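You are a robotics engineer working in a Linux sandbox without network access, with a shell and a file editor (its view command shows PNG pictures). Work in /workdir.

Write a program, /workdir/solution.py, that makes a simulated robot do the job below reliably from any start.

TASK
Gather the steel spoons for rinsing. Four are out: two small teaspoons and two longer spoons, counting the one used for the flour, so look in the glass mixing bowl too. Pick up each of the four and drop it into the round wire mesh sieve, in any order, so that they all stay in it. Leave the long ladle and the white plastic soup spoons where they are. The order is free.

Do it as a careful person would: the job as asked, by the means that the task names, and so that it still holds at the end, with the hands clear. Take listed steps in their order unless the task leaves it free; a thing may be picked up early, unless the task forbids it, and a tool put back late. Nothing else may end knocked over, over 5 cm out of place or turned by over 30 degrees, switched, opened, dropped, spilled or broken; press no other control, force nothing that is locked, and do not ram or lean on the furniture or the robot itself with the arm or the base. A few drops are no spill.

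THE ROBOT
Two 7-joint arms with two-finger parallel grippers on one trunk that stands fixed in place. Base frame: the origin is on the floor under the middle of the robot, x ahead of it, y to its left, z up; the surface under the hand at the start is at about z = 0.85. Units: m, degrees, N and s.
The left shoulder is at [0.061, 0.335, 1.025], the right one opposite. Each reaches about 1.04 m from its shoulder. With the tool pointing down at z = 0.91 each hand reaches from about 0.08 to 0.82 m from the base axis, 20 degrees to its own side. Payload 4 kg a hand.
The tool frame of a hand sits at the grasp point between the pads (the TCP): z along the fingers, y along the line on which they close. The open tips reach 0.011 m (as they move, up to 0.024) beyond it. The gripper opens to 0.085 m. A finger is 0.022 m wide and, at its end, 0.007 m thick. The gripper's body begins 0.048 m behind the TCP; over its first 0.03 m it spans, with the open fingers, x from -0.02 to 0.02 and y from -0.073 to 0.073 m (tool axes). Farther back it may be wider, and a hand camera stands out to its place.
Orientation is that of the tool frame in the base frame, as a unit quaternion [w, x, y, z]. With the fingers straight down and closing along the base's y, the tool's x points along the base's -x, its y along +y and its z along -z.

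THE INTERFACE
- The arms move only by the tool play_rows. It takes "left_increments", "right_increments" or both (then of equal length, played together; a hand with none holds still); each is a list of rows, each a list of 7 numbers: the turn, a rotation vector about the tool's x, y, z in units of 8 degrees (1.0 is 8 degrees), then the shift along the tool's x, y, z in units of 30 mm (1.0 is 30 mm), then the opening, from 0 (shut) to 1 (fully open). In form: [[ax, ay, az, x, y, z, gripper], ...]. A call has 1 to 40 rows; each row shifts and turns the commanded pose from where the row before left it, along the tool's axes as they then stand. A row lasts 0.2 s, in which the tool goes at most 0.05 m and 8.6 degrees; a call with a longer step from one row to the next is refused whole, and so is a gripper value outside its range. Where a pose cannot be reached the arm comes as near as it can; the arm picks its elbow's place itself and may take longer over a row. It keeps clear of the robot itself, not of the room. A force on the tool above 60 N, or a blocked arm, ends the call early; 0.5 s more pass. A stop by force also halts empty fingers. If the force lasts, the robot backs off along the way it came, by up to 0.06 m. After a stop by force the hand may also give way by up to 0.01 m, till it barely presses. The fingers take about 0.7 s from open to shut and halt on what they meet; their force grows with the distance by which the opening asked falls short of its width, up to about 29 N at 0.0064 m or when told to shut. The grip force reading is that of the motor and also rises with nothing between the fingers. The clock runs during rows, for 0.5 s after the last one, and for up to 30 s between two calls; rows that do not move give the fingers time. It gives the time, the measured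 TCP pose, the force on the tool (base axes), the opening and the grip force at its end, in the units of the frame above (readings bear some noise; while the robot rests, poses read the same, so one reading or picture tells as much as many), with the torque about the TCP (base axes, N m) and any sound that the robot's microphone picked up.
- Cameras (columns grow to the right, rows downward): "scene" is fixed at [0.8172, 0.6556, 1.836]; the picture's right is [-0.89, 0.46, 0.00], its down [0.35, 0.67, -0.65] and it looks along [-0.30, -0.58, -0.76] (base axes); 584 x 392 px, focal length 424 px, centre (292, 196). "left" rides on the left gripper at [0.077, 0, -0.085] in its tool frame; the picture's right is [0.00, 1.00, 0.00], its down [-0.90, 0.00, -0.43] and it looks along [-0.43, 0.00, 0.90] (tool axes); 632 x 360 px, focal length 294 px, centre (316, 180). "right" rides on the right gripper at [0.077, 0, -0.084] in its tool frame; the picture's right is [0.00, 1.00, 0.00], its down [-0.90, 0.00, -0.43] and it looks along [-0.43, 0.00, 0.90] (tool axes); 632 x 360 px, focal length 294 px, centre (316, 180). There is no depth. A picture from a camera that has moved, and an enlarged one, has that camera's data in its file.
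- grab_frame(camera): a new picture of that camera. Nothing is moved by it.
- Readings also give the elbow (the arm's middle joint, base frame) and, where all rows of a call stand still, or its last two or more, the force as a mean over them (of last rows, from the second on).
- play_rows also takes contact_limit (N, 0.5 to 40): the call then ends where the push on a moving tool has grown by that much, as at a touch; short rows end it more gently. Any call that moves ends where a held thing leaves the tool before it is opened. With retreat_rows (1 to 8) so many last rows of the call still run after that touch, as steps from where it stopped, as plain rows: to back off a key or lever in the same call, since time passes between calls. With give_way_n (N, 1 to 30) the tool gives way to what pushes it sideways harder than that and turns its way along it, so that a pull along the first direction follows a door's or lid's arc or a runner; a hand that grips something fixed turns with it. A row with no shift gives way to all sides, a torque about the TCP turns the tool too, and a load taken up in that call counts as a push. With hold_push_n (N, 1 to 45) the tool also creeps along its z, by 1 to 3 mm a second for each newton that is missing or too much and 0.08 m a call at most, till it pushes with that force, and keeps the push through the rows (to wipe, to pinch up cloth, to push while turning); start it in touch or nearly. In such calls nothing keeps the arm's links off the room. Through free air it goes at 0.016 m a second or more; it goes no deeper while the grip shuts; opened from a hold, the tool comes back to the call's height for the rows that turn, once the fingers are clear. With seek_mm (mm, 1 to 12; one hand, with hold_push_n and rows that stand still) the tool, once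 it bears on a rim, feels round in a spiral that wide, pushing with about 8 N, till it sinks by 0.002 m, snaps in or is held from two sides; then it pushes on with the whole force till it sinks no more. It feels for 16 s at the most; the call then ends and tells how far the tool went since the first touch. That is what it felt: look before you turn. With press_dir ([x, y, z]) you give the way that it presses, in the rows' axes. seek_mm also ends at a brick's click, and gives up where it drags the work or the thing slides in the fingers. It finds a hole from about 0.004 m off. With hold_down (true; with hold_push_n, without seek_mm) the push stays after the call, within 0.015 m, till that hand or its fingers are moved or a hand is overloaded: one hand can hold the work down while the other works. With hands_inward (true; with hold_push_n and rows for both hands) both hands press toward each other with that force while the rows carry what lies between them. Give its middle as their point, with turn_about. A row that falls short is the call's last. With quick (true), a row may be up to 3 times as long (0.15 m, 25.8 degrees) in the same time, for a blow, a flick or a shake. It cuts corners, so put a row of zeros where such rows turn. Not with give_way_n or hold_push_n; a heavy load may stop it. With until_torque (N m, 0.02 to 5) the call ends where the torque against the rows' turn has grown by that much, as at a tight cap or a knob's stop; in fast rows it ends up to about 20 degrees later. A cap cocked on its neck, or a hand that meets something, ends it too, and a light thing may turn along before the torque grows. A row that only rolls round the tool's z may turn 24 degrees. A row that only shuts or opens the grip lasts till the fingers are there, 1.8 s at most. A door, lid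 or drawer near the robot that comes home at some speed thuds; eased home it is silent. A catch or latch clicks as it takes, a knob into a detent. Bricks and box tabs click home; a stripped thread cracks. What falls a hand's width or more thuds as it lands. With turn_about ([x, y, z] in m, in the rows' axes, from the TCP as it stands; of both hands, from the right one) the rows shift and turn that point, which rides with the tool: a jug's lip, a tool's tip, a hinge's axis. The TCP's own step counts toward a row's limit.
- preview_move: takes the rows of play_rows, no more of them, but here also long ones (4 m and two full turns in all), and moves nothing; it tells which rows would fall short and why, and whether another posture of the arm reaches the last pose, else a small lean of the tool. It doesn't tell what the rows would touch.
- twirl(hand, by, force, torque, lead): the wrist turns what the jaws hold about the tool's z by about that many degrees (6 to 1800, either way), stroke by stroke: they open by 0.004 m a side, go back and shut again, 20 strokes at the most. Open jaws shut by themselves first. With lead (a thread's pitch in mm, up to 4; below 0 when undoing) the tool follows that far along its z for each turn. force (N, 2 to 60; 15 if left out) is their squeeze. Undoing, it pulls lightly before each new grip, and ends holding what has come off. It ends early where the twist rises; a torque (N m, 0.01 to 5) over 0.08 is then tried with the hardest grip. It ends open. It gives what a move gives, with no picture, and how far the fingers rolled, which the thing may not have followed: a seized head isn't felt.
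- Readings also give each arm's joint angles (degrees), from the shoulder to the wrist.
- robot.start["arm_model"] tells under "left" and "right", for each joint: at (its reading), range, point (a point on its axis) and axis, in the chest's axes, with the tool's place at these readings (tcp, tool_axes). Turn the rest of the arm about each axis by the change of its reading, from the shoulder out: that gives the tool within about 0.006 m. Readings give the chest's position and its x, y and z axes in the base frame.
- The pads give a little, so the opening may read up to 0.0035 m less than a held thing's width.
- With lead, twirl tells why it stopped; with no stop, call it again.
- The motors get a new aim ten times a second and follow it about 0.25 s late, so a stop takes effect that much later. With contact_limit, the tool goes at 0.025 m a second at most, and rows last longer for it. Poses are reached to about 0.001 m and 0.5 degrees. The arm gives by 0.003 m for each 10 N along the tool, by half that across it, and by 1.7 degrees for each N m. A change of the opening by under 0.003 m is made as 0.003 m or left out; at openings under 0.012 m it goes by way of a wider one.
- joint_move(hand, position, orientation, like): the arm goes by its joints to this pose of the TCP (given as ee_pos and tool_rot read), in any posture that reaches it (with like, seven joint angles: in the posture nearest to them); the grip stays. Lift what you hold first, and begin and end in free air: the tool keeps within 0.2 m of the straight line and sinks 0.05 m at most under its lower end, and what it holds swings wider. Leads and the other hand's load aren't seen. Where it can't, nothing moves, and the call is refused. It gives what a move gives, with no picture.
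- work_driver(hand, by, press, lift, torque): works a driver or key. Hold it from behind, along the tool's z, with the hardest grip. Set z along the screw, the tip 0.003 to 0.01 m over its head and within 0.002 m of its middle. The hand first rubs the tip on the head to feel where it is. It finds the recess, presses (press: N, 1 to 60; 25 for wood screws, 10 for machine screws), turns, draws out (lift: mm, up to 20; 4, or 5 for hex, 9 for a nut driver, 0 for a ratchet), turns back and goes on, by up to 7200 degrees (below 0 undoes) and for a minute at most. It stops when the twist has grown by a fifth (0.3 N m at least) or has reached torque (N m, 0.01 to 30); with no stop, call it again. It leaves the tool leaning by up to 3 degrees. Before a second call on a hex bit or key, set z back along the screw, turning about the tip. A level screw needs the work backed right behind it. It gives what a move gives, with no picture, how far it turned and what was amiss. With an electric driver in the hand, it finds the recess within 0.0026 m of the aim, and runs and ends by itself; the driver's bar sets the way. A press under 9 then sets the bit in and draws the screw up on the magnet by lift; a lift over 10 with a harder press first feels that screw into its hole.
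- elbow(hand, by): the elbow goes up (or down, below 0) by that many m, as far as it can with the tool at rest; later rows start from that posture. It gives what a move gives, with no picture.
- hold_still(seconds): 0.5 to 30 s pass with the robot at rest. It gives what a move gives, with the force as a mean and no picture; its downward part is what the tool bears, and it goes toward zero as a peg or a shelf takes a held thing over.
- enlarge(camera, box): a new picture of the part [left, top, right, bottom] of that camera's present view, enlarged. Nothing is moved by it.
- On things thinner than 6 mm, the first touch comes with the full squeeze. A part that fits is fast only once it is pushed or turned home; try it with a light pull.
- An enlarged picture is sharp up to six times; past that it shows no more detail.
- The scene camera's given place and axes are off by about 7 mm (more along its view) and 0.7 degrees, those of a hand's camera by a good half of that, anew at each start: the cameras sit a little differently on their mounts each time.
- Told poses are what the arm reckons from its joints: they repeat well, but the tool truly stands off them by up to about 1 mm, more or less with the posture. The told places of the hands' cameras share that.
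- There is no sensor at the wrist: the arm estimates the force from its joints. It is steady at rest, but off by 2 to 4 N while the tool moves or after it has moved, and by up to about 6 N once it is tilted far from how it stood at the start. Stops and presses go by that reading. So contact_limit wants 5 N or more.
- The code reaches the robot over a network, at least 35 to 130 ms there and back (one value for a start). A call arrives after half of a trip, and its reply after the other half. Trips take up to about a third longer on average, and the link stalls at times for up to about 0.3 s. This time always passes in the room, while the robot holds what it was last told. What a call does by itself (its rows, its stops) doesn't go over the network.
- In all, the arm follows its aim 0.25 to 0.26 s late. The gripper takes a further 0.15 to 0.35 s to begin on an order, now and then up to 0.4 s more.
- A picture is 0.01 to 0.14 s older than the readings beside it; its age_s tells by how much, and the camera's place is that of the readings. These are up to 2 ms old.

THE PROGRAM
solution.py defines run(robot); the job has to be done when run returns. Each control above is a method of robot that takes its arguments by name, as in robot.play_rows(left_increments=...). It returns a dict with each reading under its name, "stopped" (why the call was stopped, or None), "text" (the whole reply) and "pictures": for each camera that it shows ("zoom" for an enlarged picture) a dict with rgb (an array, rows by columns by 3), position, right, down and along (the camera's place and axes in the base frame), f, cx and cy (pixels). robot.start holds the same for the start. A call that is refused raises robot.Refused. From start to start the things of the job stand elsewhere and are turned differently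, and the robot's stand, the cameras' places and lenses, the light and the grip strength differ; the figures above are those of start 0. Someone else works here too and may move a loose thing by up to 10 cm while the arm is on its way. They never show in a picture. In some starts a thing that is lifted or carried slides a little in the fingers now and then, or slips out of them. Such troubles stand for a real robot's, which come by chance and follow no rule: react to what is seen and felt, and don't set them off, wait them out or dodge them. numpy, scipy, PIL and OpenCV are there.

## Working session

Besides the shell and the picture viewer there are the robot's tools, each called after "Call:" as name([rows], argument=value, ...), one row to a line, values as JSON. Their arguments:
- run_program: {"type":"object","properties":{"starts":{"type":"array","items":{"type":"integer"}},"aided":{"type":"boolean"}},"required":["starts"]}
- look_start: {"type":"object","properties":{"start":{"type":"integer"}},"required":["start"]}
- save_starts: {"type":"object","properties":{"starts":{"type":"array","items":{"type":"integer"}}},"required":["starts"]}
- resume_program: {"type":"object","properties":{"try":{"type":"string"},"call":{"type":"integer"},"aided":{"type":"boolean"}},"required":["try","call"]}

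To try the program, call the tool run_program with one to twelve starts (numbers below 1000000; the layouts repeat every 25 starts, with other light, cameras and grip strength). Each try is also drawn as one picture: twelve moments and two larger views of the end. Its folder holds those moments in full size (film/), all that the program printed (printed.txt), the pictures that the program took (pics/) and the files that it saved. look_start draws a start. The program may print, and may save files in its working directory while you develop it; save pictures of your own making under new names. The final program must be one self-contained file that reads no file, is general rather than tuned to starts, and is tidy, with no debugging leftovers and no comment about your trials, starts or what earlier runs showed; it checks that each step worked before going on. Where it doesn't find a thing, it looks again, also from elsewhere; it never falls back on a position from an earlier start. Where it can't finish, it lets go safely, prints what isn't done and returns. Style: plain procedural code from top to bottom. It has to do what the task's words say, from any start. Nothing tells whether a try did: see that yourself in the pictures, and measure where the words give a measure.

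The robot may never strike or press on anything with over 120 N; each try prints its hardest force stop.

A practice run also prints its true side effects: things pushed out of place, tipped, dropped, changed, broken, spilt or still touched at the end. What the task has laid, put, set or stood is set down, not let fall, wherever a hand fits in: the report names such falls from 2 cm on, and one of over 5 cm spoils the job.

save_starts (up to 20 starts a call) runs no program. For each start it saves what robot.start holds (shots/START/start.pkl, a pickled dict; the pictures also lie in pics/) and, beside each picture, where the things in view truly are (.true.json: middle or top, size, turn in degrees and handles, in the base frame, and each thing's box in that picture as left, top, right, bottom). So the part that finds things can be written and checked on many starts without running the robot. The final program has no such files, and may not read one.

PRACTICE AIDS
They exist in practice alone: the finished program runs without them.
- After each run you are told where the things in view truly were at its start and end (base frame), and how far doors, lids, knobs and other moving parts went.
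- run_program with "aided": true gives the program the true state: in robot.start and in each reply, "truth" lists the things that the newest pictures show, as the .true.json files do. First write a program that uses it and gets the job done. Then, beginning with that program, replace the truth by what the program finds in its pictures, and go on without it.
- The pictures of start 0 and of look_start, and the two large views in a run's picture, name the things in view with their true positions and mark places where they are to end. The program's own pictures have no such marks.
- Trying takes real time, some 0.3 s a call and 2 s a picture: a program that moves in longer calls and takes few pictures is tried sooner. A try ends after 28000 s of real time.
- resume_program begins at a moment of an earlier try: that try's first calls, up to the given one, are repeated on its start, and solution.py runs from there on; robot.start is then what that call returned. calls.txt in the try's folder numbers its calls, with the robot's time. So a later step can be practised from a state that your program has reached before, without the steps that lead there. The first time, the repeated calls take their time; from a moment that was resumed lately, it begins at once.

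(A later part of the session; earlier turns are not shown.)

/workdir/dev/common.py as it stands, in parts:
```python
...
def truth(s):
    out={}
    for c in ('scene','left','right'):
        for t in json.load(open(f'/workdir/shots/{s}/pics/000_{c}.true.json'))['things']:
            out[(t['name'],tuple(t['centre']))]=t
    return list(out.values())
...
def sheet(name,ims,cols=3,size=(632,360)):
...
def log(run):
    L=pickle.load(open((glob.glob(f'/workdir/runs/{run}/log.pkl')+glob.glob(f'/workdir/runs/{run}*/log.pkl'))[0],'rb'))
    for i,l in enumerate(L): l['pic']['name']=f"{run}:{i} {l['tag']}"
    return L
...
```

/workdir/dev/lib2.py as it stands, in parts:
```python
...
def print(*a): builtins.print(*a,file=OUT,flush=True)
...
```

View /workdir/out/a.png

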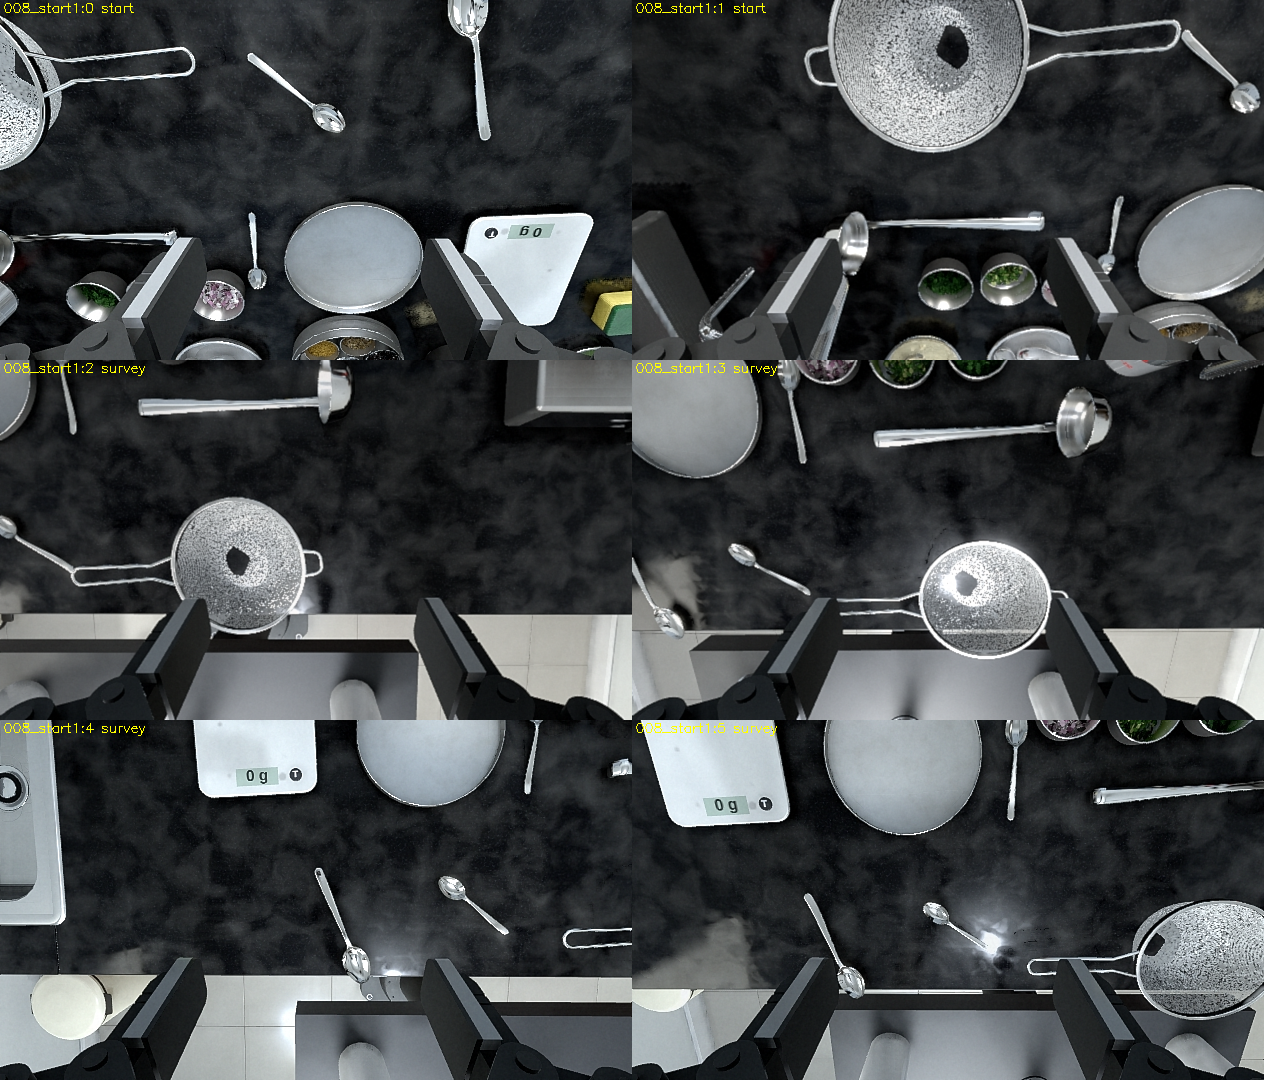

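```bash
cd /workdir; python -c "
import sys; sys.path.insert(0,'dev')
from common import *
L=log('008_start1')
sheet('a',[L[i]['pic'] for i in (6,7,8,9,10,11,12,23,24)],3,(500,285))
sheet('b',[L[i]['pic'] for i in (27,28,29,30,31,32,33,34,36)],3,(500,285))
"
```

```text
(no output)
```

View /workdir/out/a.png

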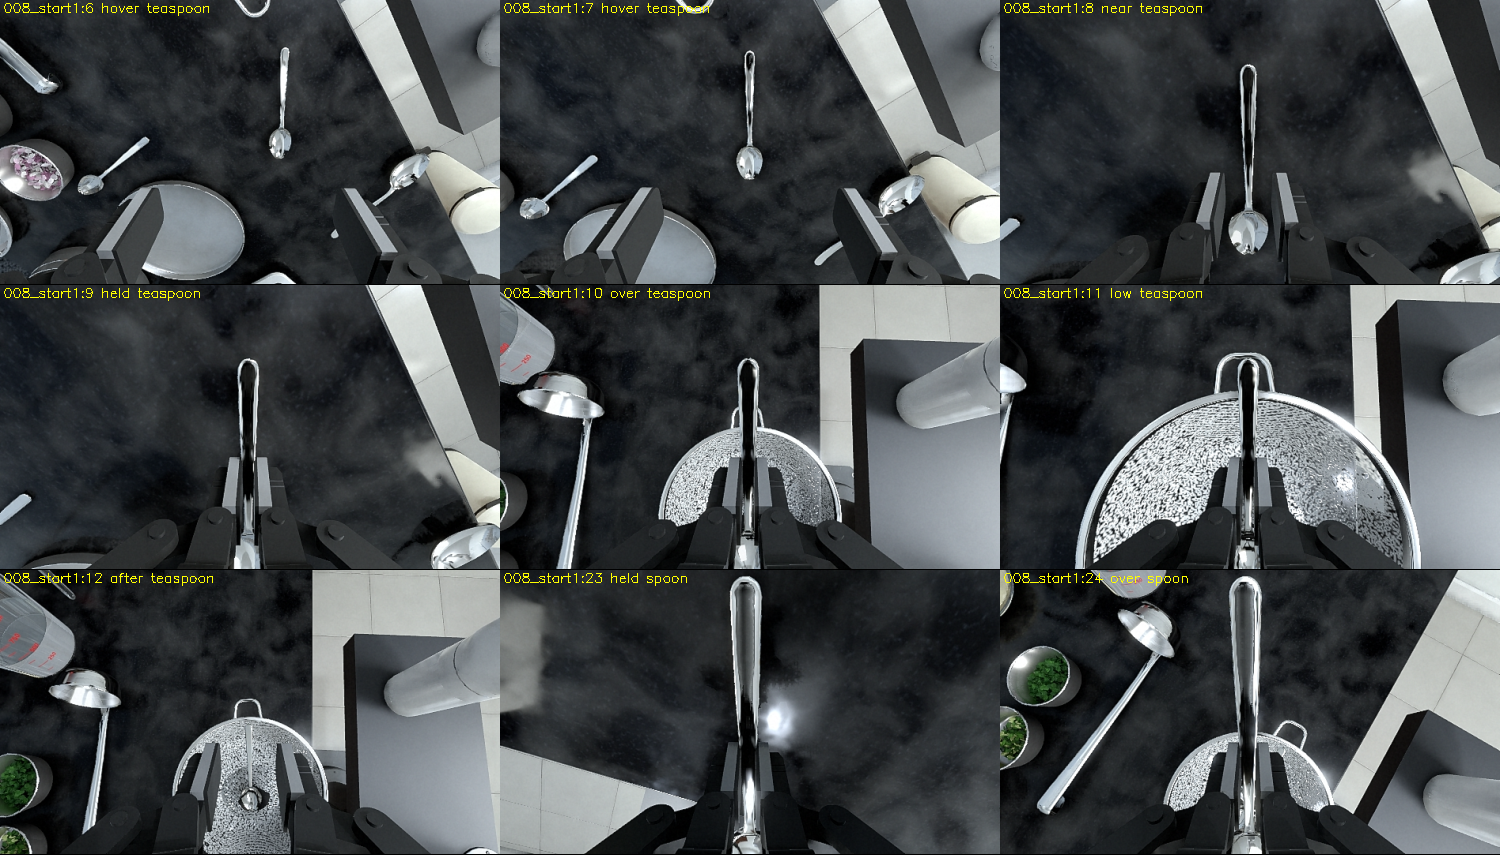

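View /workdir/out/b.png

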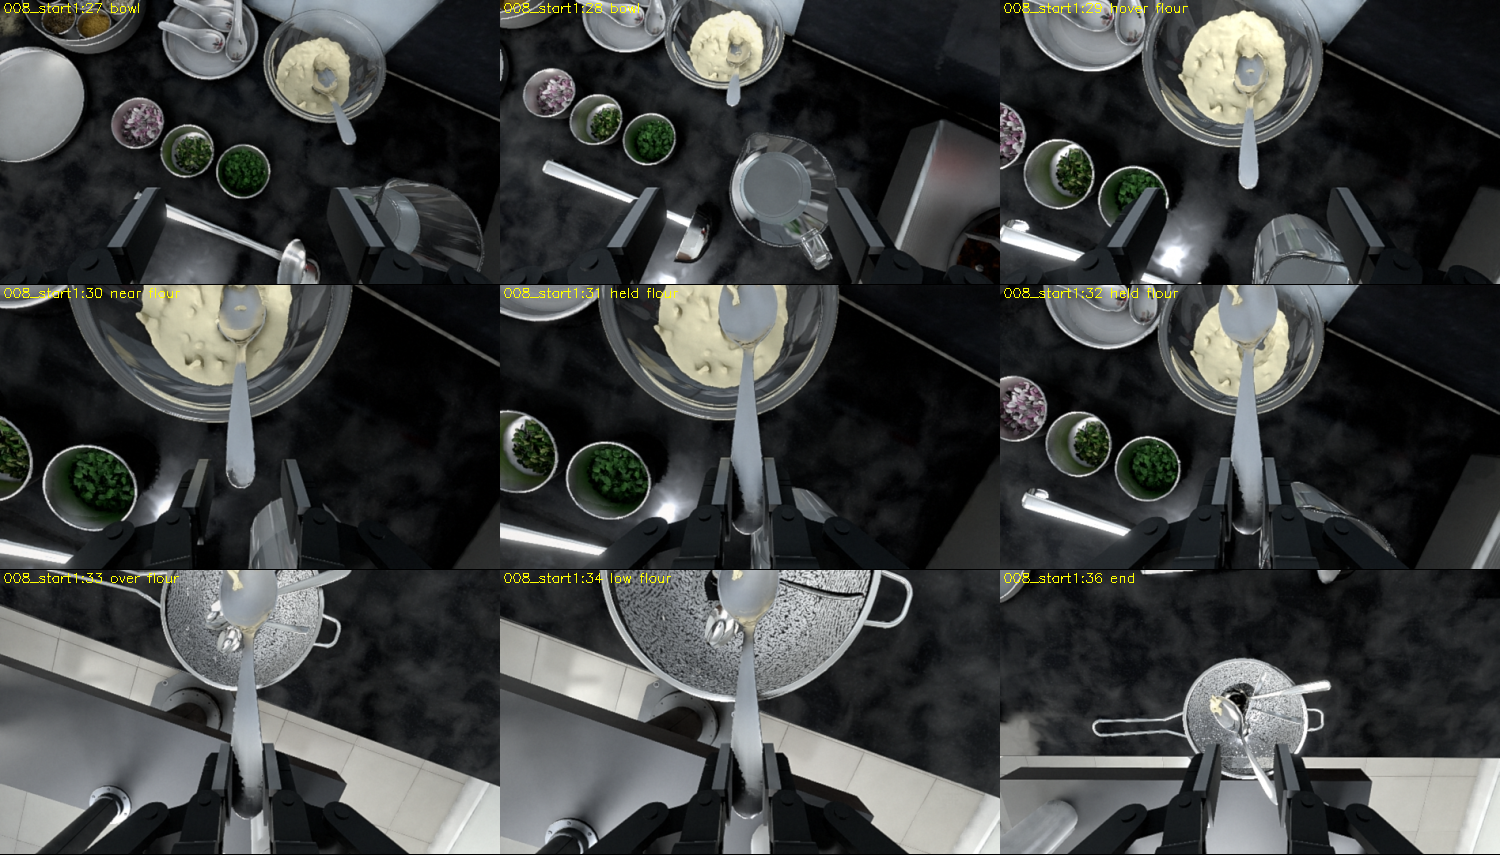

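```bash
cd /workdir; python -c "
import sys; sys.path.insert(0,'dev')
from common import *
names={}
for s in range(25):
    for t in truth(s): names.setdefault(t['name'],t)
for k,t in names.items(): print(k,t['centre'],t.get('size'))
"
cat > dev/v1.py <<'EOF'
import cv2
import numpy as np
from scipy.spatial.transform import Rotation

UP = np.array([0.0, 0.0, 1.0])
COUNTER = 0.85

def heading(degrees):
    a = np.radians(degrees)
    return np.stack([np.cos(a), np.sin(a), 0 * a], -1)

def frames(yaw, pitch):
    """Rows are the axes: x rises by pitch toward yaw, y is level."""
    a = np.radians(pitch)[..., None]
    ahead = heading(yaw)
    return np.stack([ahead * np.cos(a) + UP * np.sin(a), heading(yaw + 90), UP * np.cos(a) - ahead * np.sin(a)], -2)

def placed(points, poses):
    poses = np.asarray(poses, float)
    return points @ frames(poses[..., 3], poses[..., 4]) + poses[..., None, :3]

def project(view, points):
    d = (points - view['position']) @ view['axes']
    return d[..., :2] / np.maximum(d[..., 2:], 0.01) * view['f'] + view['centre']

def sample(view, layer, points):
    uv = project(view, points).astype(np.float32)
    flat = uv.reshape(-1, 2)
    grid = np.concatenate([flat, np.zeros((-len(flat) % 1024, 2), np.float32)]).reshape(-1, 1024, 2)
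    out = cv2.remap(view[layer], grid, None, cv2.INTER_LINEAR, borderValue=np.nan)
    return out.ravel()[:len(flat)].reshape(uv.shape[:-1])

def search(score, guess, spread, first=1200, rounds=9):
    rng = np.random.default_rng(0)
    pool = np.atleast_2d(np.array(guess, float))
    for i in range(rounds):
        count, reach = (first, 1.0) if i == 0 else (250, 0.4 * 0.62 ** (i - 1))
        steps = rng.uniform(-1, 1, (count, len(spread))) * spread * reach
        trial = np.concatenate([pool, pool[rng.integers(len(pool), size=count)] + steps])
        marks = score(trial)
        pool = trial[np.argsort(-marks)[:max(4, 24 - 3 * i)]]
    return pool[0], marks.max()

def make_view(picture, tcp, rot, mount, width):
    rgb = np.asarray(picture['rgb'], np.float32)
    view = dict(position=tcp + rot @ mount, f=picture['f'], centre=np.array([picture['cx'], picture['cy']]) - 0.5,
                axes=np.stack([picture['right'], picture['down'], picture['along']], 1))
    hand = np.zeros(rgb.shape[:2], np.uint8)
    w = width / 2
    tip = 0.0245 - 0.0125 * (width / 0.085) ** 2.5
    for side in (1, -1):
        finger = [(x, y, z) for x in (-0.012, 0.012) for y, z in ((w, tip), (w + 0.009, tip), (w + 0.014, tip - 0.04), (w, tip - 0.04))]
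        links = [(x, y, z) for x in (-0.02, 0.02) for y, z in ((w + 0.002, tip - 0.04), (w + 0.02, tip - 0.037), (0.072, -0.04), (0.072, -0.06), (w * 0.6, -0.06))]
        for part in (finger, links):
            corners = project(view, np.array(part) * [1, side, 1] @ rot.T + tcp)
            cv2.fillConvexPoly(hand, cv2.convexHull(corners.round().astype(np.int32)), 1)
    light = np.log(rgb.mean(2) + 20)
    rough = cv2.medianBlur(cv2.blur(abs(light - cv2.GaussianBlur(light, (0, 0), 1.5)), (3, 3)), 5)
    layers = dict(light=light, peak=cv2.dilate(light, np.ones((3, 3))), rough=rough,
                  yellow=np.log((rgb[..., :2].min(2) + 20) / (rgb[..., 2] + 20)))
    for name, layer in layers.items():
        view[name] = np.where(hand, np.nan, layer).astype(np.float32)
    view['rgb'] = picture['rgb']
    return view
EOF
cat > dev/t1.py <<'EOF'
import sys; sys.path.insert(0,'dev')
from common import *
import v1
L=log('008_start1'); ims=[]
for i in (2,8,9,30,31,36):
    l=L[i]; v=v1.make_view(l['pic'],*l['pose'],l['mount'],l['width'])
    im=(255*(l['pic']['rgb']/255.)**.5).astype(np.uint8); m=np.isnan(v['light']).astype(np.uint8)
    cv2.drawContours(im,cv2.findContours(m,cv2.RETR_LIST,cv2.CHAIN_APPROX_NONE)[0],-1,(255,0,0),1); ims.append(im)
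sheet('a',ims,2)
EOF
python dev/t1.py
```

```text
teaspoon [0.297, 0.18, 0.857] [0.14, 0.029, 0.014]
sieve [0.34, -0.139, 0.896] [0.347, 0.17, 0.093]
spoon [0.416, 0.386, 0.859] [0.189, 0.039, 0.018]
steel tablespoon [0.818, -0.217, 0.905] [0.19, 0.046, 0.057]
ladle [0.55, -0.15, 0.894] [0.309, 0.082, 0.087]
chopped coriander bowl [0.655, -0.14, 0.868] [0.084, 0.084, 0.037]
chopped green chilli bowl [0.645, -0.045, 0.868] [0.084, 0.084, 0.037]
spice box lid [0.595, 0.26, 0.857] [0.21, 0.21, 0.014]
measuring jug [0.665, -0.365, 0.922] [0.173, 0.12, 0.145]
chopped onion bowl [0.65, 0.05, 0.868] [0.084, 0.084, 0.037]
kitchen scale tare button [0.532, 0.451, 0.869] None
kitchen scale [0.565, 0.51, 0.859] [0.17, 0.22, 0.018]
cumin seed cup [0.703, 0.274, 0.868] [0.06, 0.06, 0.028]
coriander powder cup [0.722, 0.213, 0.868] [0.06, 0.06, 0.028]
glass mixing bowl [0.802, -0.181, 0.89] [0.184, 0.184, 0.081]
top brown cabinet drawer [0.521, 0.3, 0.728] None
```

View /workdir/out/a.png

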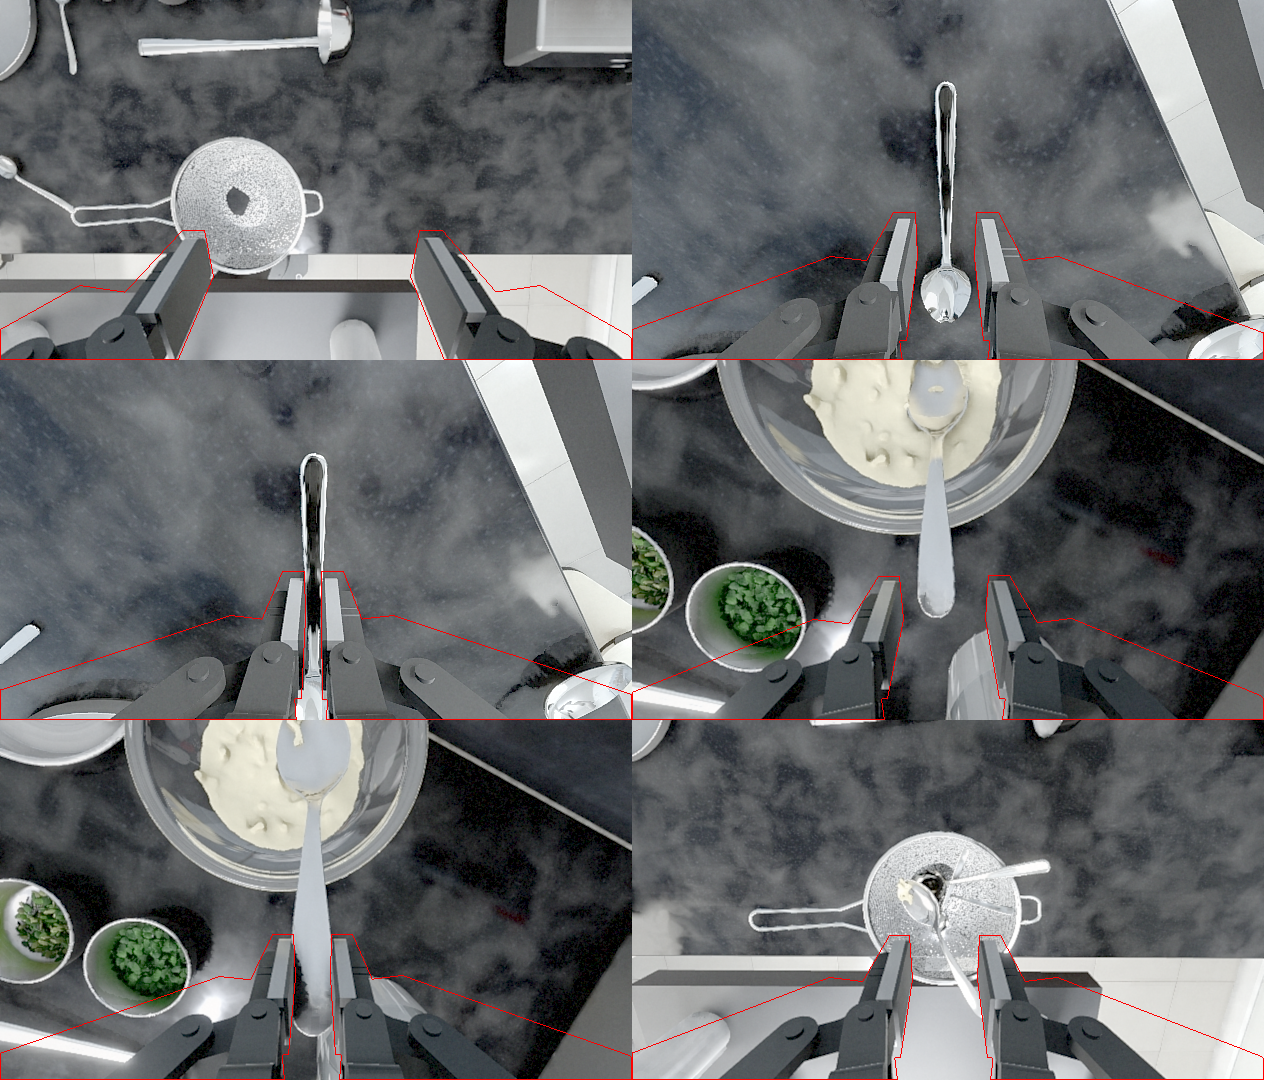

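```bash
cd /workdir; sed -i 's/for x in (-0.02, 0.02) for y, z in ((w + 0.002/for x in (-0.017, 0.017) for y, z in ((w + 0.002/' dev/v1.py
cat >> dev/v1.py <<'EOF'

PLAIN = np.array([(0, 0, 9), (1.2, 4.5, 9), (4, 8, 9), (10, 11.8, 9.5), (17, 14.2, 9), (25, 14.5, 9), (34, 13.3, 9), (39, 10.5, 10),
                  (45, 3.4, 11), (50, 2.8, 12.5), (59, 2.7, 13), (70, 3.4, 11), (84, 4, 8), (98, 4.5, 5), (112, 4.8, 2.5),
                  (126, 5, 1.5), (134, 5, 2), (138.5, 3.3, 2), (140, 0, 2)]) / 1000
SHAPES = {'teaspoon': PLAIN, 'spoon': PLAIN * 1.35}

def outline(kind, count=40):
    """Points round the edge of a spoon and their outward normals; x runs from the middle to the handle."""
    shape = SHAPES[kind] - [SHAPES[kind][-1, 0] / 2, 0, 0]
    run = np.r_[0, np.cumsum(np.linalg.norm(np.diff(shape, axis=0), axis=1))]
    marks = np.linspace(0, run[-1], count + 1)
    line = np.stack([np.interp(marks, run, column) for column in shape.T], 1)
    edge, step = (line[1:] + line[:-1]) / 2, np.diff(line, axis=0)
    out = np.stack([-step[:, 1], step[:, 0], 0 * step[:, 0]], 1) / np.linalg.norm(step[:, :2], axis=1)[:, None]
    return np.r_[edge, edge * [1, -1, 1]], np.r_[out, out * [1, -1, 1]]

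def contrast(view, inner, outer, poses, layer='light'):
    return np.tanh((sample(view, layer, placed(inner, poses)) - sample(view, 'light', placed(outer, poses))) / 0.5)

def rough_marks(view, kind, poses):
    edge, out = outline(kind, 14)
    inner = edge - out * np.minimum(edge[:, 1:2].__abs__(), 0.004)
    c = np.nan_to_num(contrast(view, inner, edge + 0.006 * out, poses, 'peak'))
    return c.mean(-1)

def fine_marks(views, kind, poses, near):
    edge, out = outline(kind)
    total = 0
    for view in views:
        pixel = np.linalg.norm(near[:3] - view['position']) / view['f']
        total = total + np.nan_to_num(contrast(view, edge - out * max(0.0006, 0.8 * pixel), edge + out * max(0.001, 1.5 * pixel), poses)).mean(-1)
    return total / len(views)

def grid(step, z, area=(0.1, 0.98, -0.65, 0.75)):
    x, y = np.meshgrid(np.arange(area[0], area[1], step), np.arange(area[2], area[3], step), indexing='ij')
    return np.stack([x, y, 0 * x + z], -1)

def spot_spoons(view):
    cells = grid(0.002, COUNTER + 0.011)
    light = sample(view, 'peak', cells)
    known = np.isfinite(light)
    light = np.nan_to_num(light, nan=9).astype(np.float32)
    thin = cv2.morphologyEx(light, cv2.MORPH_TOPHAT, cv2.getStructuringElement(cv2.MORPH_ELLIPSE, (13, 13))) * known
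    thin = cv2.GaussianBlur(thin, (0, 0), 1.2)
    seeds = cells[(thin > 0.45) & (thin >= cv2.dilate(thin, np.ones((3, 3))) - 0.06) & (np.indices(thin.shape).sum(0) % 2 == 0)]
    yaws = np.arange(0, 360, 6.0)
    poses = np.array([[x, y, COUNTER, yaw, 0] for x, y, _ in seeds for yaw in yaws]).reshape(-1, 5)
    found = []
    for kind in SHAPES:
        marks = np.concatenate([rough_marks(view, kind, part) for part in np.array_split(poses, len(poses) // 5000 + 1)])
        for _ in range(8):
            if not len(marks) or marks.max() < 0.4: break
            pose = poses[marks.argmax()]; m0 = marks.max()
            marks[np.linalg.norm(poses[:, :2] - pose[:2], axis=1) < 0.03] = 0
            pose, mark = search(lambda q: fine_marks([view], kind, q, pose), pose, [0.006, 0.006, 0, 5, 0], first=400, rounds=5)
            found.append(dict(kind=kind, pose=pose, mark=mark, rough=m0))
    view['n'] = len(seeds)
    return found
EOF
cat > dev/data.py <<'EOF'
import sys; sys.path.insert(0,'/workdir/dev')
from common import *
RUNS=[os.path.basename(d) for d in sorted(glob.glob('/workdir/runs/008_*'))]
def V(m,l):
    v=m.make_view(l['pic'],*l['pose'],l['mount'],l['width']); v['name']=l['pic']['name']; v['truth']=l['truth']; return v
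def wrap(a): return (a+180)%360-180
EOF
cat > dev/t2.py <<'EOF'
from data import *
import v1,time
good=[];bad=[];miss=[]
for run in RUNS[:6]:
    for l in log(run):
        if l['tag'] not in ('start','survey'): continue
        v=V(v1,l); t0=time.time(); F=v1.spot_spoons(v); dt=time.time()-t0
        T=[t for t in l['truth'] if t['name'] in v1.SHAPES]
        s=''
        for t in T:
            e,_=v1.outline(t['name']); vis=np.isfinite(v1.sample(v,'light',v1.placed(e,[*t['centre'][:2],.85,t['yaw']+180,0]))).mean()
            m=[f for f in F if f['kind']==t['name'] and np.linalg.norm(f['pose'][:2]-t['centre'][:2])<.012 and abs(wrap(f['pose'][3]-t['yaw']-180))<10]
            for f in m: f['ok']=1
            if vis>.7: s+=f" [{vis:.1f} "+(f"{m[0]['rough']:.2f} {m[0]['mark']:.2f} {np.linalg.norm(m[0]['pose'][:2]-t['centre'][:2])*1000:.1f}]" if m else 'MISS]')
        B=sorted([f for f in F if all(np.linalg.norm(f['pose'][:2]-t['centre'][:2])>.05 for t in T)],key=lambda f:-f['mark'])[:2]
        print(v['name'][9:],v['n'],f'{dt:.1f}s',s,'| false',[(round(float(f['rough']),2),round(float(f['mark']),2)) for f in B])
EOF
python dev/t2.py
```

```text
1:0 start 716 0.5s  [1.0 0.99 0.95 1.4] [1.0 1.00 1.00 2.5] [0.8 0.86 0.83 2.9] | false [(0.87, 0.62), (0.82, 0.61)]
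1:1 start 647 0.6s  [1.0 0.98 0.98 0.4] [0.8 MISS] | false [(0.91, 0.66), (0.85, 0.66)]
1:2 survey 456 0.5s  [0.9 0.87 0.84 1.5] | false [(0.89, 0.67), (0.93, 0.65)]
1:3 survey 775 0.6s  [1.0 0.99 0.97 4.0] [0.9 0.90 0.85 1.5] [0.8 MISS] | false [(0.85, 0.7), (0.79, 0.62)]
1:4 survey 291 0.5s  [1.0 0.99 0.98 3.3] [1.0 0.93 0.85 1.1] | false [(0.7, 0.5), (0.73, 0.5)]
1:5 survey 711 0.7s  [1.0 0.85 0.67 1.7] [0.8 0.90 0.87 2.9] [0.9 0.76 0.79 2.6] | false [(0.88, 0.7), (0.86, 0.67)]
10:0 start 528 0.7s  [0.7 0.77 0.69 2.2] [1.0 1.00 0.98 2.7] | false [(0.92, 0.68), (0.85, 0.67)]
10:1 start 711 0.7s  [0.8 0.81 0.80 1.3] | false [(0.91, 0.65), (0.88, 0.64)]
10:2 survey 680 0.6s  [1.0 0.98 0.96 5.0] [1.0 0.95 0.91 3.5] | false [(0.88, 0.73), (0.92, 0.63)]
10:3 survey 681 0.6s  [1.0 0.95 0.93 4.5] | false [(0.82, 0.65), (0.81, 0.63)]
10:4 survey 306 0.4s  [0.8 0.88 0.83 3.8] [1.0 1.00 0.99 5.1] [1.0 0.99 0.97 2.8] | false [(0.75, 0.57), (0.7, 0.47)]
10:5 survey 706 0.6s  [1.0 0.86 0.75 2.7] [1.0 1.00 0.98 3.2] | false [(0.87, 0.71), (0.89, 0.7)]
11:0 start 591 0.6s  [1.0 0.98 0.95 3.4] [1.0 0.99 0.99 2.4] [1.0 0.98 0.97 5.9] | false [(0.9, 0.76), (0.93, 0.74)]
11:1 start 650 0.7s  [1.0 0.97 0.94 3.2] [1.0 0.99 0.97 1.7] | false [(0.87, 0.72), (0.93, 0.63)]
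11:2 survey 829 0.8s  [0.7 MISS] [1.0 0.99 0.97 1.6] | false [(0.85, 0.75), (0.91, 0.61)]
11:3 survey 789 0.8s  [1.0 0.97 0.93 3.3] [1.0 0.99 0.98 2.1] | false [(0.81, 0.64), (0.84, 0.62)]
11:4 survey 301 0.4s  [1.0 0.98 0.96 4.4] [1.0 0.99 0.99 6.7] [1.0 0.99 0.97 2.8] | false [(0.72, 0.52), (0.73, 0.42)]
11:5 survey 773 0.7s  [1.0 0.94 0.86 2.8] [1.0 0.99 0.98 3.8] [1.0 0.95 0.92 4.1] | false [(0.93, 0.66), (0.8, 0.62)]
13:0 start 700 0.6s  [0.7 MISS] [1.0 1.00 0.99 3.0] [1.0 1.00 0.96 1.9] | false [(0.91, 0.76), (0.95, 0.72)]
13:1 start 820 0.7s  [1.0 0.99 0.99 1.4] | false [(0.9, 0.7), (0.83, 0.66)]
13:2 survey 747 0.7s  [1.0 0.96 0.89 3.7] [1.0 0.97 0.92 3.1] | false [(0.9, 0.73), (0.92, 0.64)]
13:3 survey 843 0.8s  [1.0 0.98 0.93 2.1] [0.8 0.74 0.73 1.7] | false [(0.81, 0.67), (0.82, 0.66)]
13:4 survey 345 0.5s  [1.0 0.93 0.98 1.7] [1.0 1.00 1.00 1.2] [1.0 0.98 0.93 0.4] | false [(0.67, 0.46), (0.79, 0.42)]
13:5 survey 798 0.7s  [1.0 0.98 0.91 1.8] [1.0 1.00 0.99 1.0] [1.0 1.00 0.99 0.6] | false [(0.95, 0.64), (0.88, 0.64)]
14:0 start 609 0.7s  [1.0 1.00 0.99 2.6] [0.8 0.85 0.84 1.9] | false [(0.86, 0.69), (0.9, 0.63)]
14:1 start 845 0.8s  [1.0 0.99 0.95 5.0] [1.0 0.96 0.99 4.3] | false [(0.9, 0.67), (0.95, 0.65)]
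14:2 survey 669 0.7s  [1.0 MISS] [1.0 0.96 0.93 3.9] | false [(0.86, 0.75), (0.85, 0.63)]
14:3 survey 877 0.8s  [1.0 0.98 0.94 2.6] [1.0 MISS] | false [(0.83, 0.68), (0.91, 0.62)]
14:4 survey 306 0.5s  [1.0 1.00 1.00 1.7] [1.0 0.98 0.95 2.4] | false [(0.83, 0.56), (0.68, 0.44)]
14:5 survey 775 0.7s  [1.0 0.99 0.97 4.2] [1.0 1.00 0.99 0.6] [1.0 0.95 0.94 2.4] | false [(0.97, 0.66), (0.87, 0.62)]
15:0 start 746 0.7s  [1.0 0.94 0.86 0.5] [1.0 0.99 0.98 1.9] [1.0 0.97 0.94 3.0] | false [(0.86, 0.74), (0.86, 0.74)]
15:1 start 854 0.8s  [1.0 0.99 0.98 4.0] | false [(0.94, 0.67), (0.86, 0.61)]
15:2 survey 741 0.7s  [1.0 0.99 0.99 2.7] | false [(0.84, 0.7), (0.89, 0.68)]
15:3 survey 692 0.7s  [1.0 0.99 0.97 2.7] | false [(0.83, 0.67), (0.81, 0.63)]
15:4 survey 327 0.5s  [1.0 1.00 0.99 1.9] | false [(0.75, 0.53), (0.79, 0.49)]
15:5 survey 728 0.6s  [1.0 0.97 0.92 1.4] [1.0 0.98 0.95 1.6] [1.0 0.88 0.79 6.5] | false [(0.79, 0.66), (0.93, 0.65)]
```

```bash
cd /workdir; cat >> dev/data.py <<'EOF'
def draw(m,v,items,gain=.7):
    im=(255*(v['rgb']/255.)**gain).astype(np.uint8).copy()
    for pts,col,lab in items:
        uv=m.project(v,pts)
        for u,w in uv:
            if 0<=u<631 and 0<=w<359: im[int(round(w)),int(round(u))]=col
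        if lab: cv2.putText(im,lab,tuple(int(a) for a in np.clip(uv.mean(0)+[8,0],10,[590,350])),0,.4,col,1)
    return dict(rgb=im,name=v.get('name',''))
EOF
cat > dev/t3.py <<'EOF'
from data import *
import v1
ims=[]
for run,i in (('008_start14',2),('008_start14',3),('008_start11',0),('008_start15',0)):
    l=log(run)[i]; v=V(v1,l); F=v1.spot_spoons(v)
    ims.append(draw(v1,v,[(v1.placed(v1.outline(f['kind'],80)[0],f['pose']),(255,0,0) if f['kind']=='spoon' else (0,255,0),f"{f['mark']:.2f}") for f in F if f['mark']>.58]))
sheet('a',ims,2)
EOF
python dev/t3.py
```

```text
(no output)
```

View /workdir/out/a.png

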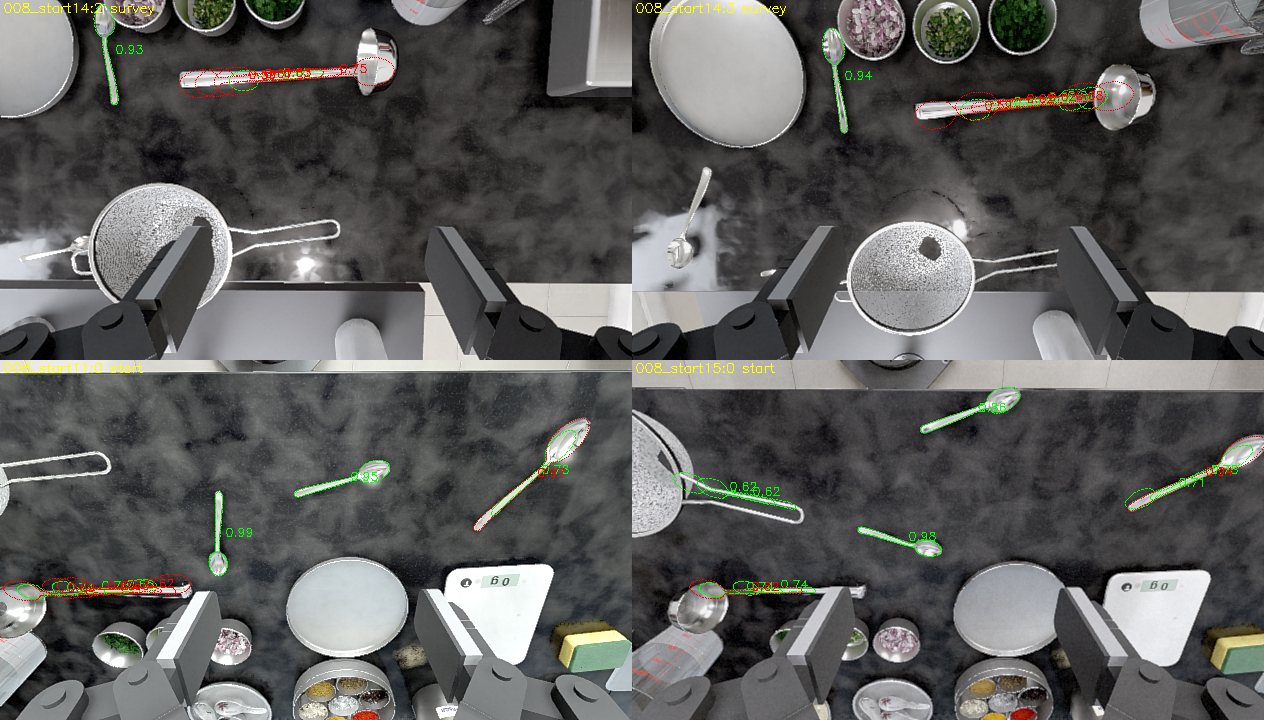

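```bash
cd /workdir; cat > dev/t4.py <<'EOF'
from data import *
import v1
ims=[]
def ring(r,n=72): return v1.heading(np.arange(n)*360/n)*r
for run in ('008_start1','008_start11','008_start15'):
    L=log(run); views=[V(v1,l) for l in L[:6]]+[V(v1,l) for l in L if l['tag'].startswith('over')][:1]
    t=[t for l in L[:6] for t in l['truth'] if t['name']=='sieve'][0]
    g=np.r_[(np.array(t['centre'])-.069*v1.heading(t['yaw']))[:2],.928,t['yaw'],-9,.085,0]
    def sc(q):
        s=0
        for v in views:
            u=ring(1)[None]; R=v1.frames(q[:,3],q[:,4])
            a=v1.sample(v,'light',(u*(q[:,5,None,None]-.0015))@R+q[:,None,:3]); b=v1.sample(v,'light',(u*(q[:,5,None,None]+.0015))@R+q[:,None,:3])
            s=s+np.nan_to_num(np.tanh((a-b)/1.5)).mean(1)
        return s
    q,m=v1.search(sc,g,[.005,.005,.005,0,3,.004,0],rounds=12); print(np.round(q,4),np.round(g,4),m)
    for v in (views[1],views[2]):
        X,Y=np.meshgrid(np.arange(-.13,.25,.0005),np.arange(-.1,.1,.0005)); P=np.stack([X,Y,0*X],-1)
        uv=v1.project(v,v1.placed(P.reshape(-1,3),q[:5])).reshape(*X.shape,2).astype(np.float32)
        im=cv2.remap(v['rgb'],uv,None,cv2.INTER_CUBIC)
        for x in range(-120,250,20): cv2.line(im,((x+130)*2,195),((x+130)*2,205),(255,0,0)); cv2.putText(im,str(x),((x+130)*2-10,395),0,.3,(255,255,0))
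        for y in range(-40,41,10): im[200+2*y,::8]=(0,255,0)
        ims.append(im)
sheet('a',ims,2,(760,400))
EOF
python dev/t4.py
```

```text
[ 3.7330e-01 -1.4930e-01  9.3130e-01  9.5000e+01 -8.2199e+00  9.0600e-02
  0.0000e+00] [ 3.740e-01 -1.577e-01  9.280e-01  9.500e+01 -9.000e+00  8.500e-02
  0.000e+00] 1.7692642
[ 3.500e-01 -3.258e-01  9.306e-01  9.500e+01 -6.745e+00  9.060e-02
  0.000e+00] [ 3.500e-01 -3.337e-01  9.280e-01  9.500e+01 -9.000e+00  8.500e-02
  0.000e+00] 1.6453018
[ 0.3215 -0.2345  0.9298 73.     -5.7082  0.0906  0.    ] [ 0.3198 -0.24    0.928  73.     -9.      0.085   0.    ] 1.3850436
```

View /workdir/out/a.png

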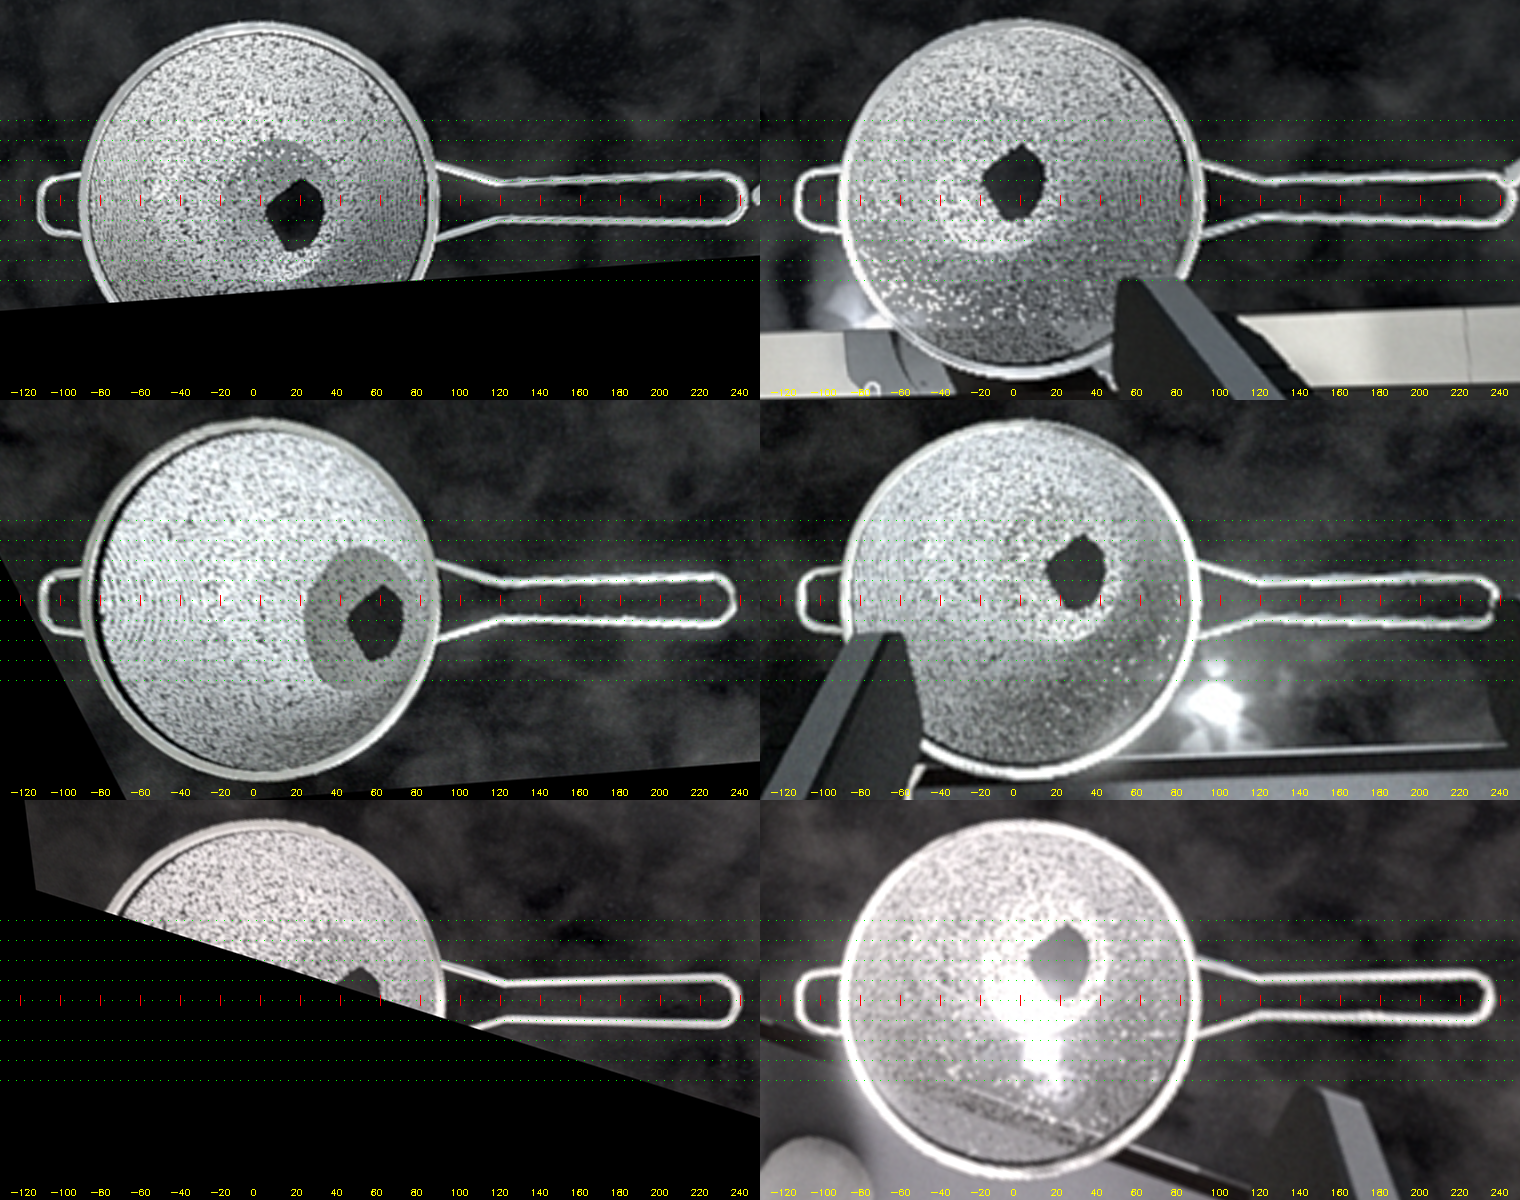

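```bash
cd /workdir; cat > dev/t5.py <<'EOF'
from data import *
import v1
def ring(r,n=72): return v1.heading(np.arange(n)*360/n)*r
def along(pts,n):
    pts=np.array(pts,float)/1000; run=np.r_[0,np.cumsum(np.linalg.norm(np.diff(pts,axis=0),axis=1))]
    line=np.stack([np.interp(np.linspace(0,run[-1],n+1),run,c) for c in pts.T],1)
    e,s=(line[1:]+line[:-1])/2,np.diff(line,axis=0); o=np.stack([-s[:,1],s[:,0],0*s[:,0]],1); o/=np.linalg.norm(o,axis=1)[:,None]
    return np.r_[e,e*[1,-1,1]],np.r_[o,o*[1,-1,1]]
H,Ho=along([(92,18,0),(120,9.5,0),(228,12,0),(235,9,0),(239,0,0)],24)
K,Ko=along([(-109,0,0),(-109,8,0),(-104,13.5,0),(-92,15,0)],6)
for run in RUNS[:8]:
    L=log(run); views=[V(v1,l) for l in L[:6]]+[V(v1,l) for l in L if l['tag'].startswith(('over','low'))][:2]
    t=[t for l in L[:6] for t in l['truth'] if t['name']=='sieve'][0]
    g=np.r_[(np.array(t['centre'])-.063*v1.heading(t['yaw']))[:2],.93,t['yaw'],-8,.089,0,0,0]
    def sc(q):
        s=0
        for v in views:
            u=ring(1)[None]; R=v1.frames(q[:,3],q[:,4]); f=lambda P:v1.sample(v,'light',P@R+q[:,None,:3])
            a=f(u*(q[:,5,None,None]-.001)); b=f(u*(q[:,5,None,None]+.001))
            s=s+np.nan_to_num(np.tanh((a-b)/1.5)).mean(1)
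            Hq=H+q[:,6,None,None]*[0,0,1]+q[:,7,None,None]*[0,0,1]*(H[:,:1]-.09)/.15+q[:,8,None,None]*[1,0,0]
            s=s+.5*np.nan_to_num(np.tanh((2*f(Hq)-f(Hq+.003*Ho)-f(Hq-.003*Ho))/3)).mean(1)
        return s
    q,m=v1.search(sc,g,[.005,.005,.005,2,3,.004,.003,.005,.003],rounds=8); 
    for k in (1,.5,.3): q,m=v1.search(sc,q,np.array([.002,.002,.003,1,2,.002,.003,.005,.003])*k,rounds=7,first=500)
    d=q[:3]-t['centre']; print(run,np.round([d@v1.heading(t['yaw']),d@v1.heading(t['yaw']+90),q[2],q[3]-t['yaw'],*q[4:]],4).tolist(),round(float(m),2))
EOF
python dev/t5.py
```

```text
008_start1 [-0.0609, 0.0001, 0.9303, -0.2423, -7.2398, 0.0907, 0.0009, 0.0055, -0.0032] 2.85
008_start10 [-0.0632, -0.0001, 0.9271, -0.3388, -6.4464, 0.0911, -0.0011, 0.0019, -0.0001] 1.99
008_start11 [-0.0612, -0.0009, 0.9307, 0.138, -6.6371, 0.0905, -0.0034, -0.0005, -0.0013] 2.5
008_start13 [-0.0616, -0.0001, 0.9302, 0.0904, -6.5197, 0.0905, 0.0014, 0.0011, -0.001] 3.38
008_start14 [-0.0609, -0.0014, 0.9291, 0.522, -6.8778, 0.0904, 0.0012, 0.0031, -0.0042] 2.96
008_start15 [-0.0635, 0.0002, 0.9291, 0.156, -5.3833, 0.0906, -0.0047, 0.0001, -0.0016] 2.49
008_start16 [-0.0618, -0.0011, 0.9312, 0.4289, -5.9028, 0.0907, -0.004, 0.0024, -0.0015] 2.63
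008_start19 [-0.0619, 0.0002, 0.9319, 0.6872, -6.2623, 0.0897, -0.0016, 0.001, -0.002] 3.23
```

```bash
cd /workdir; cat > dev/t6.py <<'EOF'
from data import *
import v1
L=log('008_start24')
for i,l in enumerate(L):
    if i>26: print(i,l['tag'],l['pose'][0].round(3),l['width'],[(t['centre'],t['yaw'],t['tilt'],t['foot_top_z']) for t in l['truth'] if t['name']=='steel tablespoon'])
sheet('a',[l['pic'] for l in L[30:39]],3,(500,285))
EOF
python dev/t6.py
```

```text
27 bowl [ 0.68  -0.162  1.14 ] 0.0851 [([0.868, -0.267, 0.905], -152.0, 20, [0.845, 0.965])]
28 bowl [ 0.7  -0.32  1.14] 0.0851 [([0.868, -0.267, 0.905], -152.0, 20, [0.845, 0.965])]
29 hover flour [ 0.8   -0.299  1.058] 0.0851 [([0.868, -0.267, 0.905], -152.0, 20, [0.845, 0.965])]
30 near flour [ 0.801 -0.302  0.991] 0.0381 [([0.868, -0.267, 0.905], -152.0, 20, [0.845, 0.965])]
31 held flour [ 0.8   -0.299  1.018] 0.0165 [([0.842, -0.284, 0.941], -153.0, 41, [0.856, 1.026])]
32 held flour [ 0.781 -0.298  1.079] 0.0168 [([0.829, -0.274, 1.009], -150.0, 32, [0.933, 1.085])]
33 lost [ 0.548 -0.25   1.087] 0.0 [([0.516, -0.307, 0.86], 45.0, 21, [0.799, 0.921])]
34 lost [ 0.548 -0.251  1.18 ] 0.0 [([0.517, -0.308, 0.86], 47.0, 22, [0.797, 0.923])]
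35 bowl [ 0.68  -0.161  1.141] 0.0851 [([0.517, -0.308, 0.86], 47.0, 22, [0.797, 0.923])]
36 bowl [ 0.701 -0.319  1.14 ] 0.0851 [([0.517, -0.308, 0.86], 47.0, 22, [0.797, 0.923])]
37 end [ 0.431 -0.152  1.15 ] 0.0851 [([0.517, -0.308, 0.86], 47.0, 22, [0.797, 0.923])]
```

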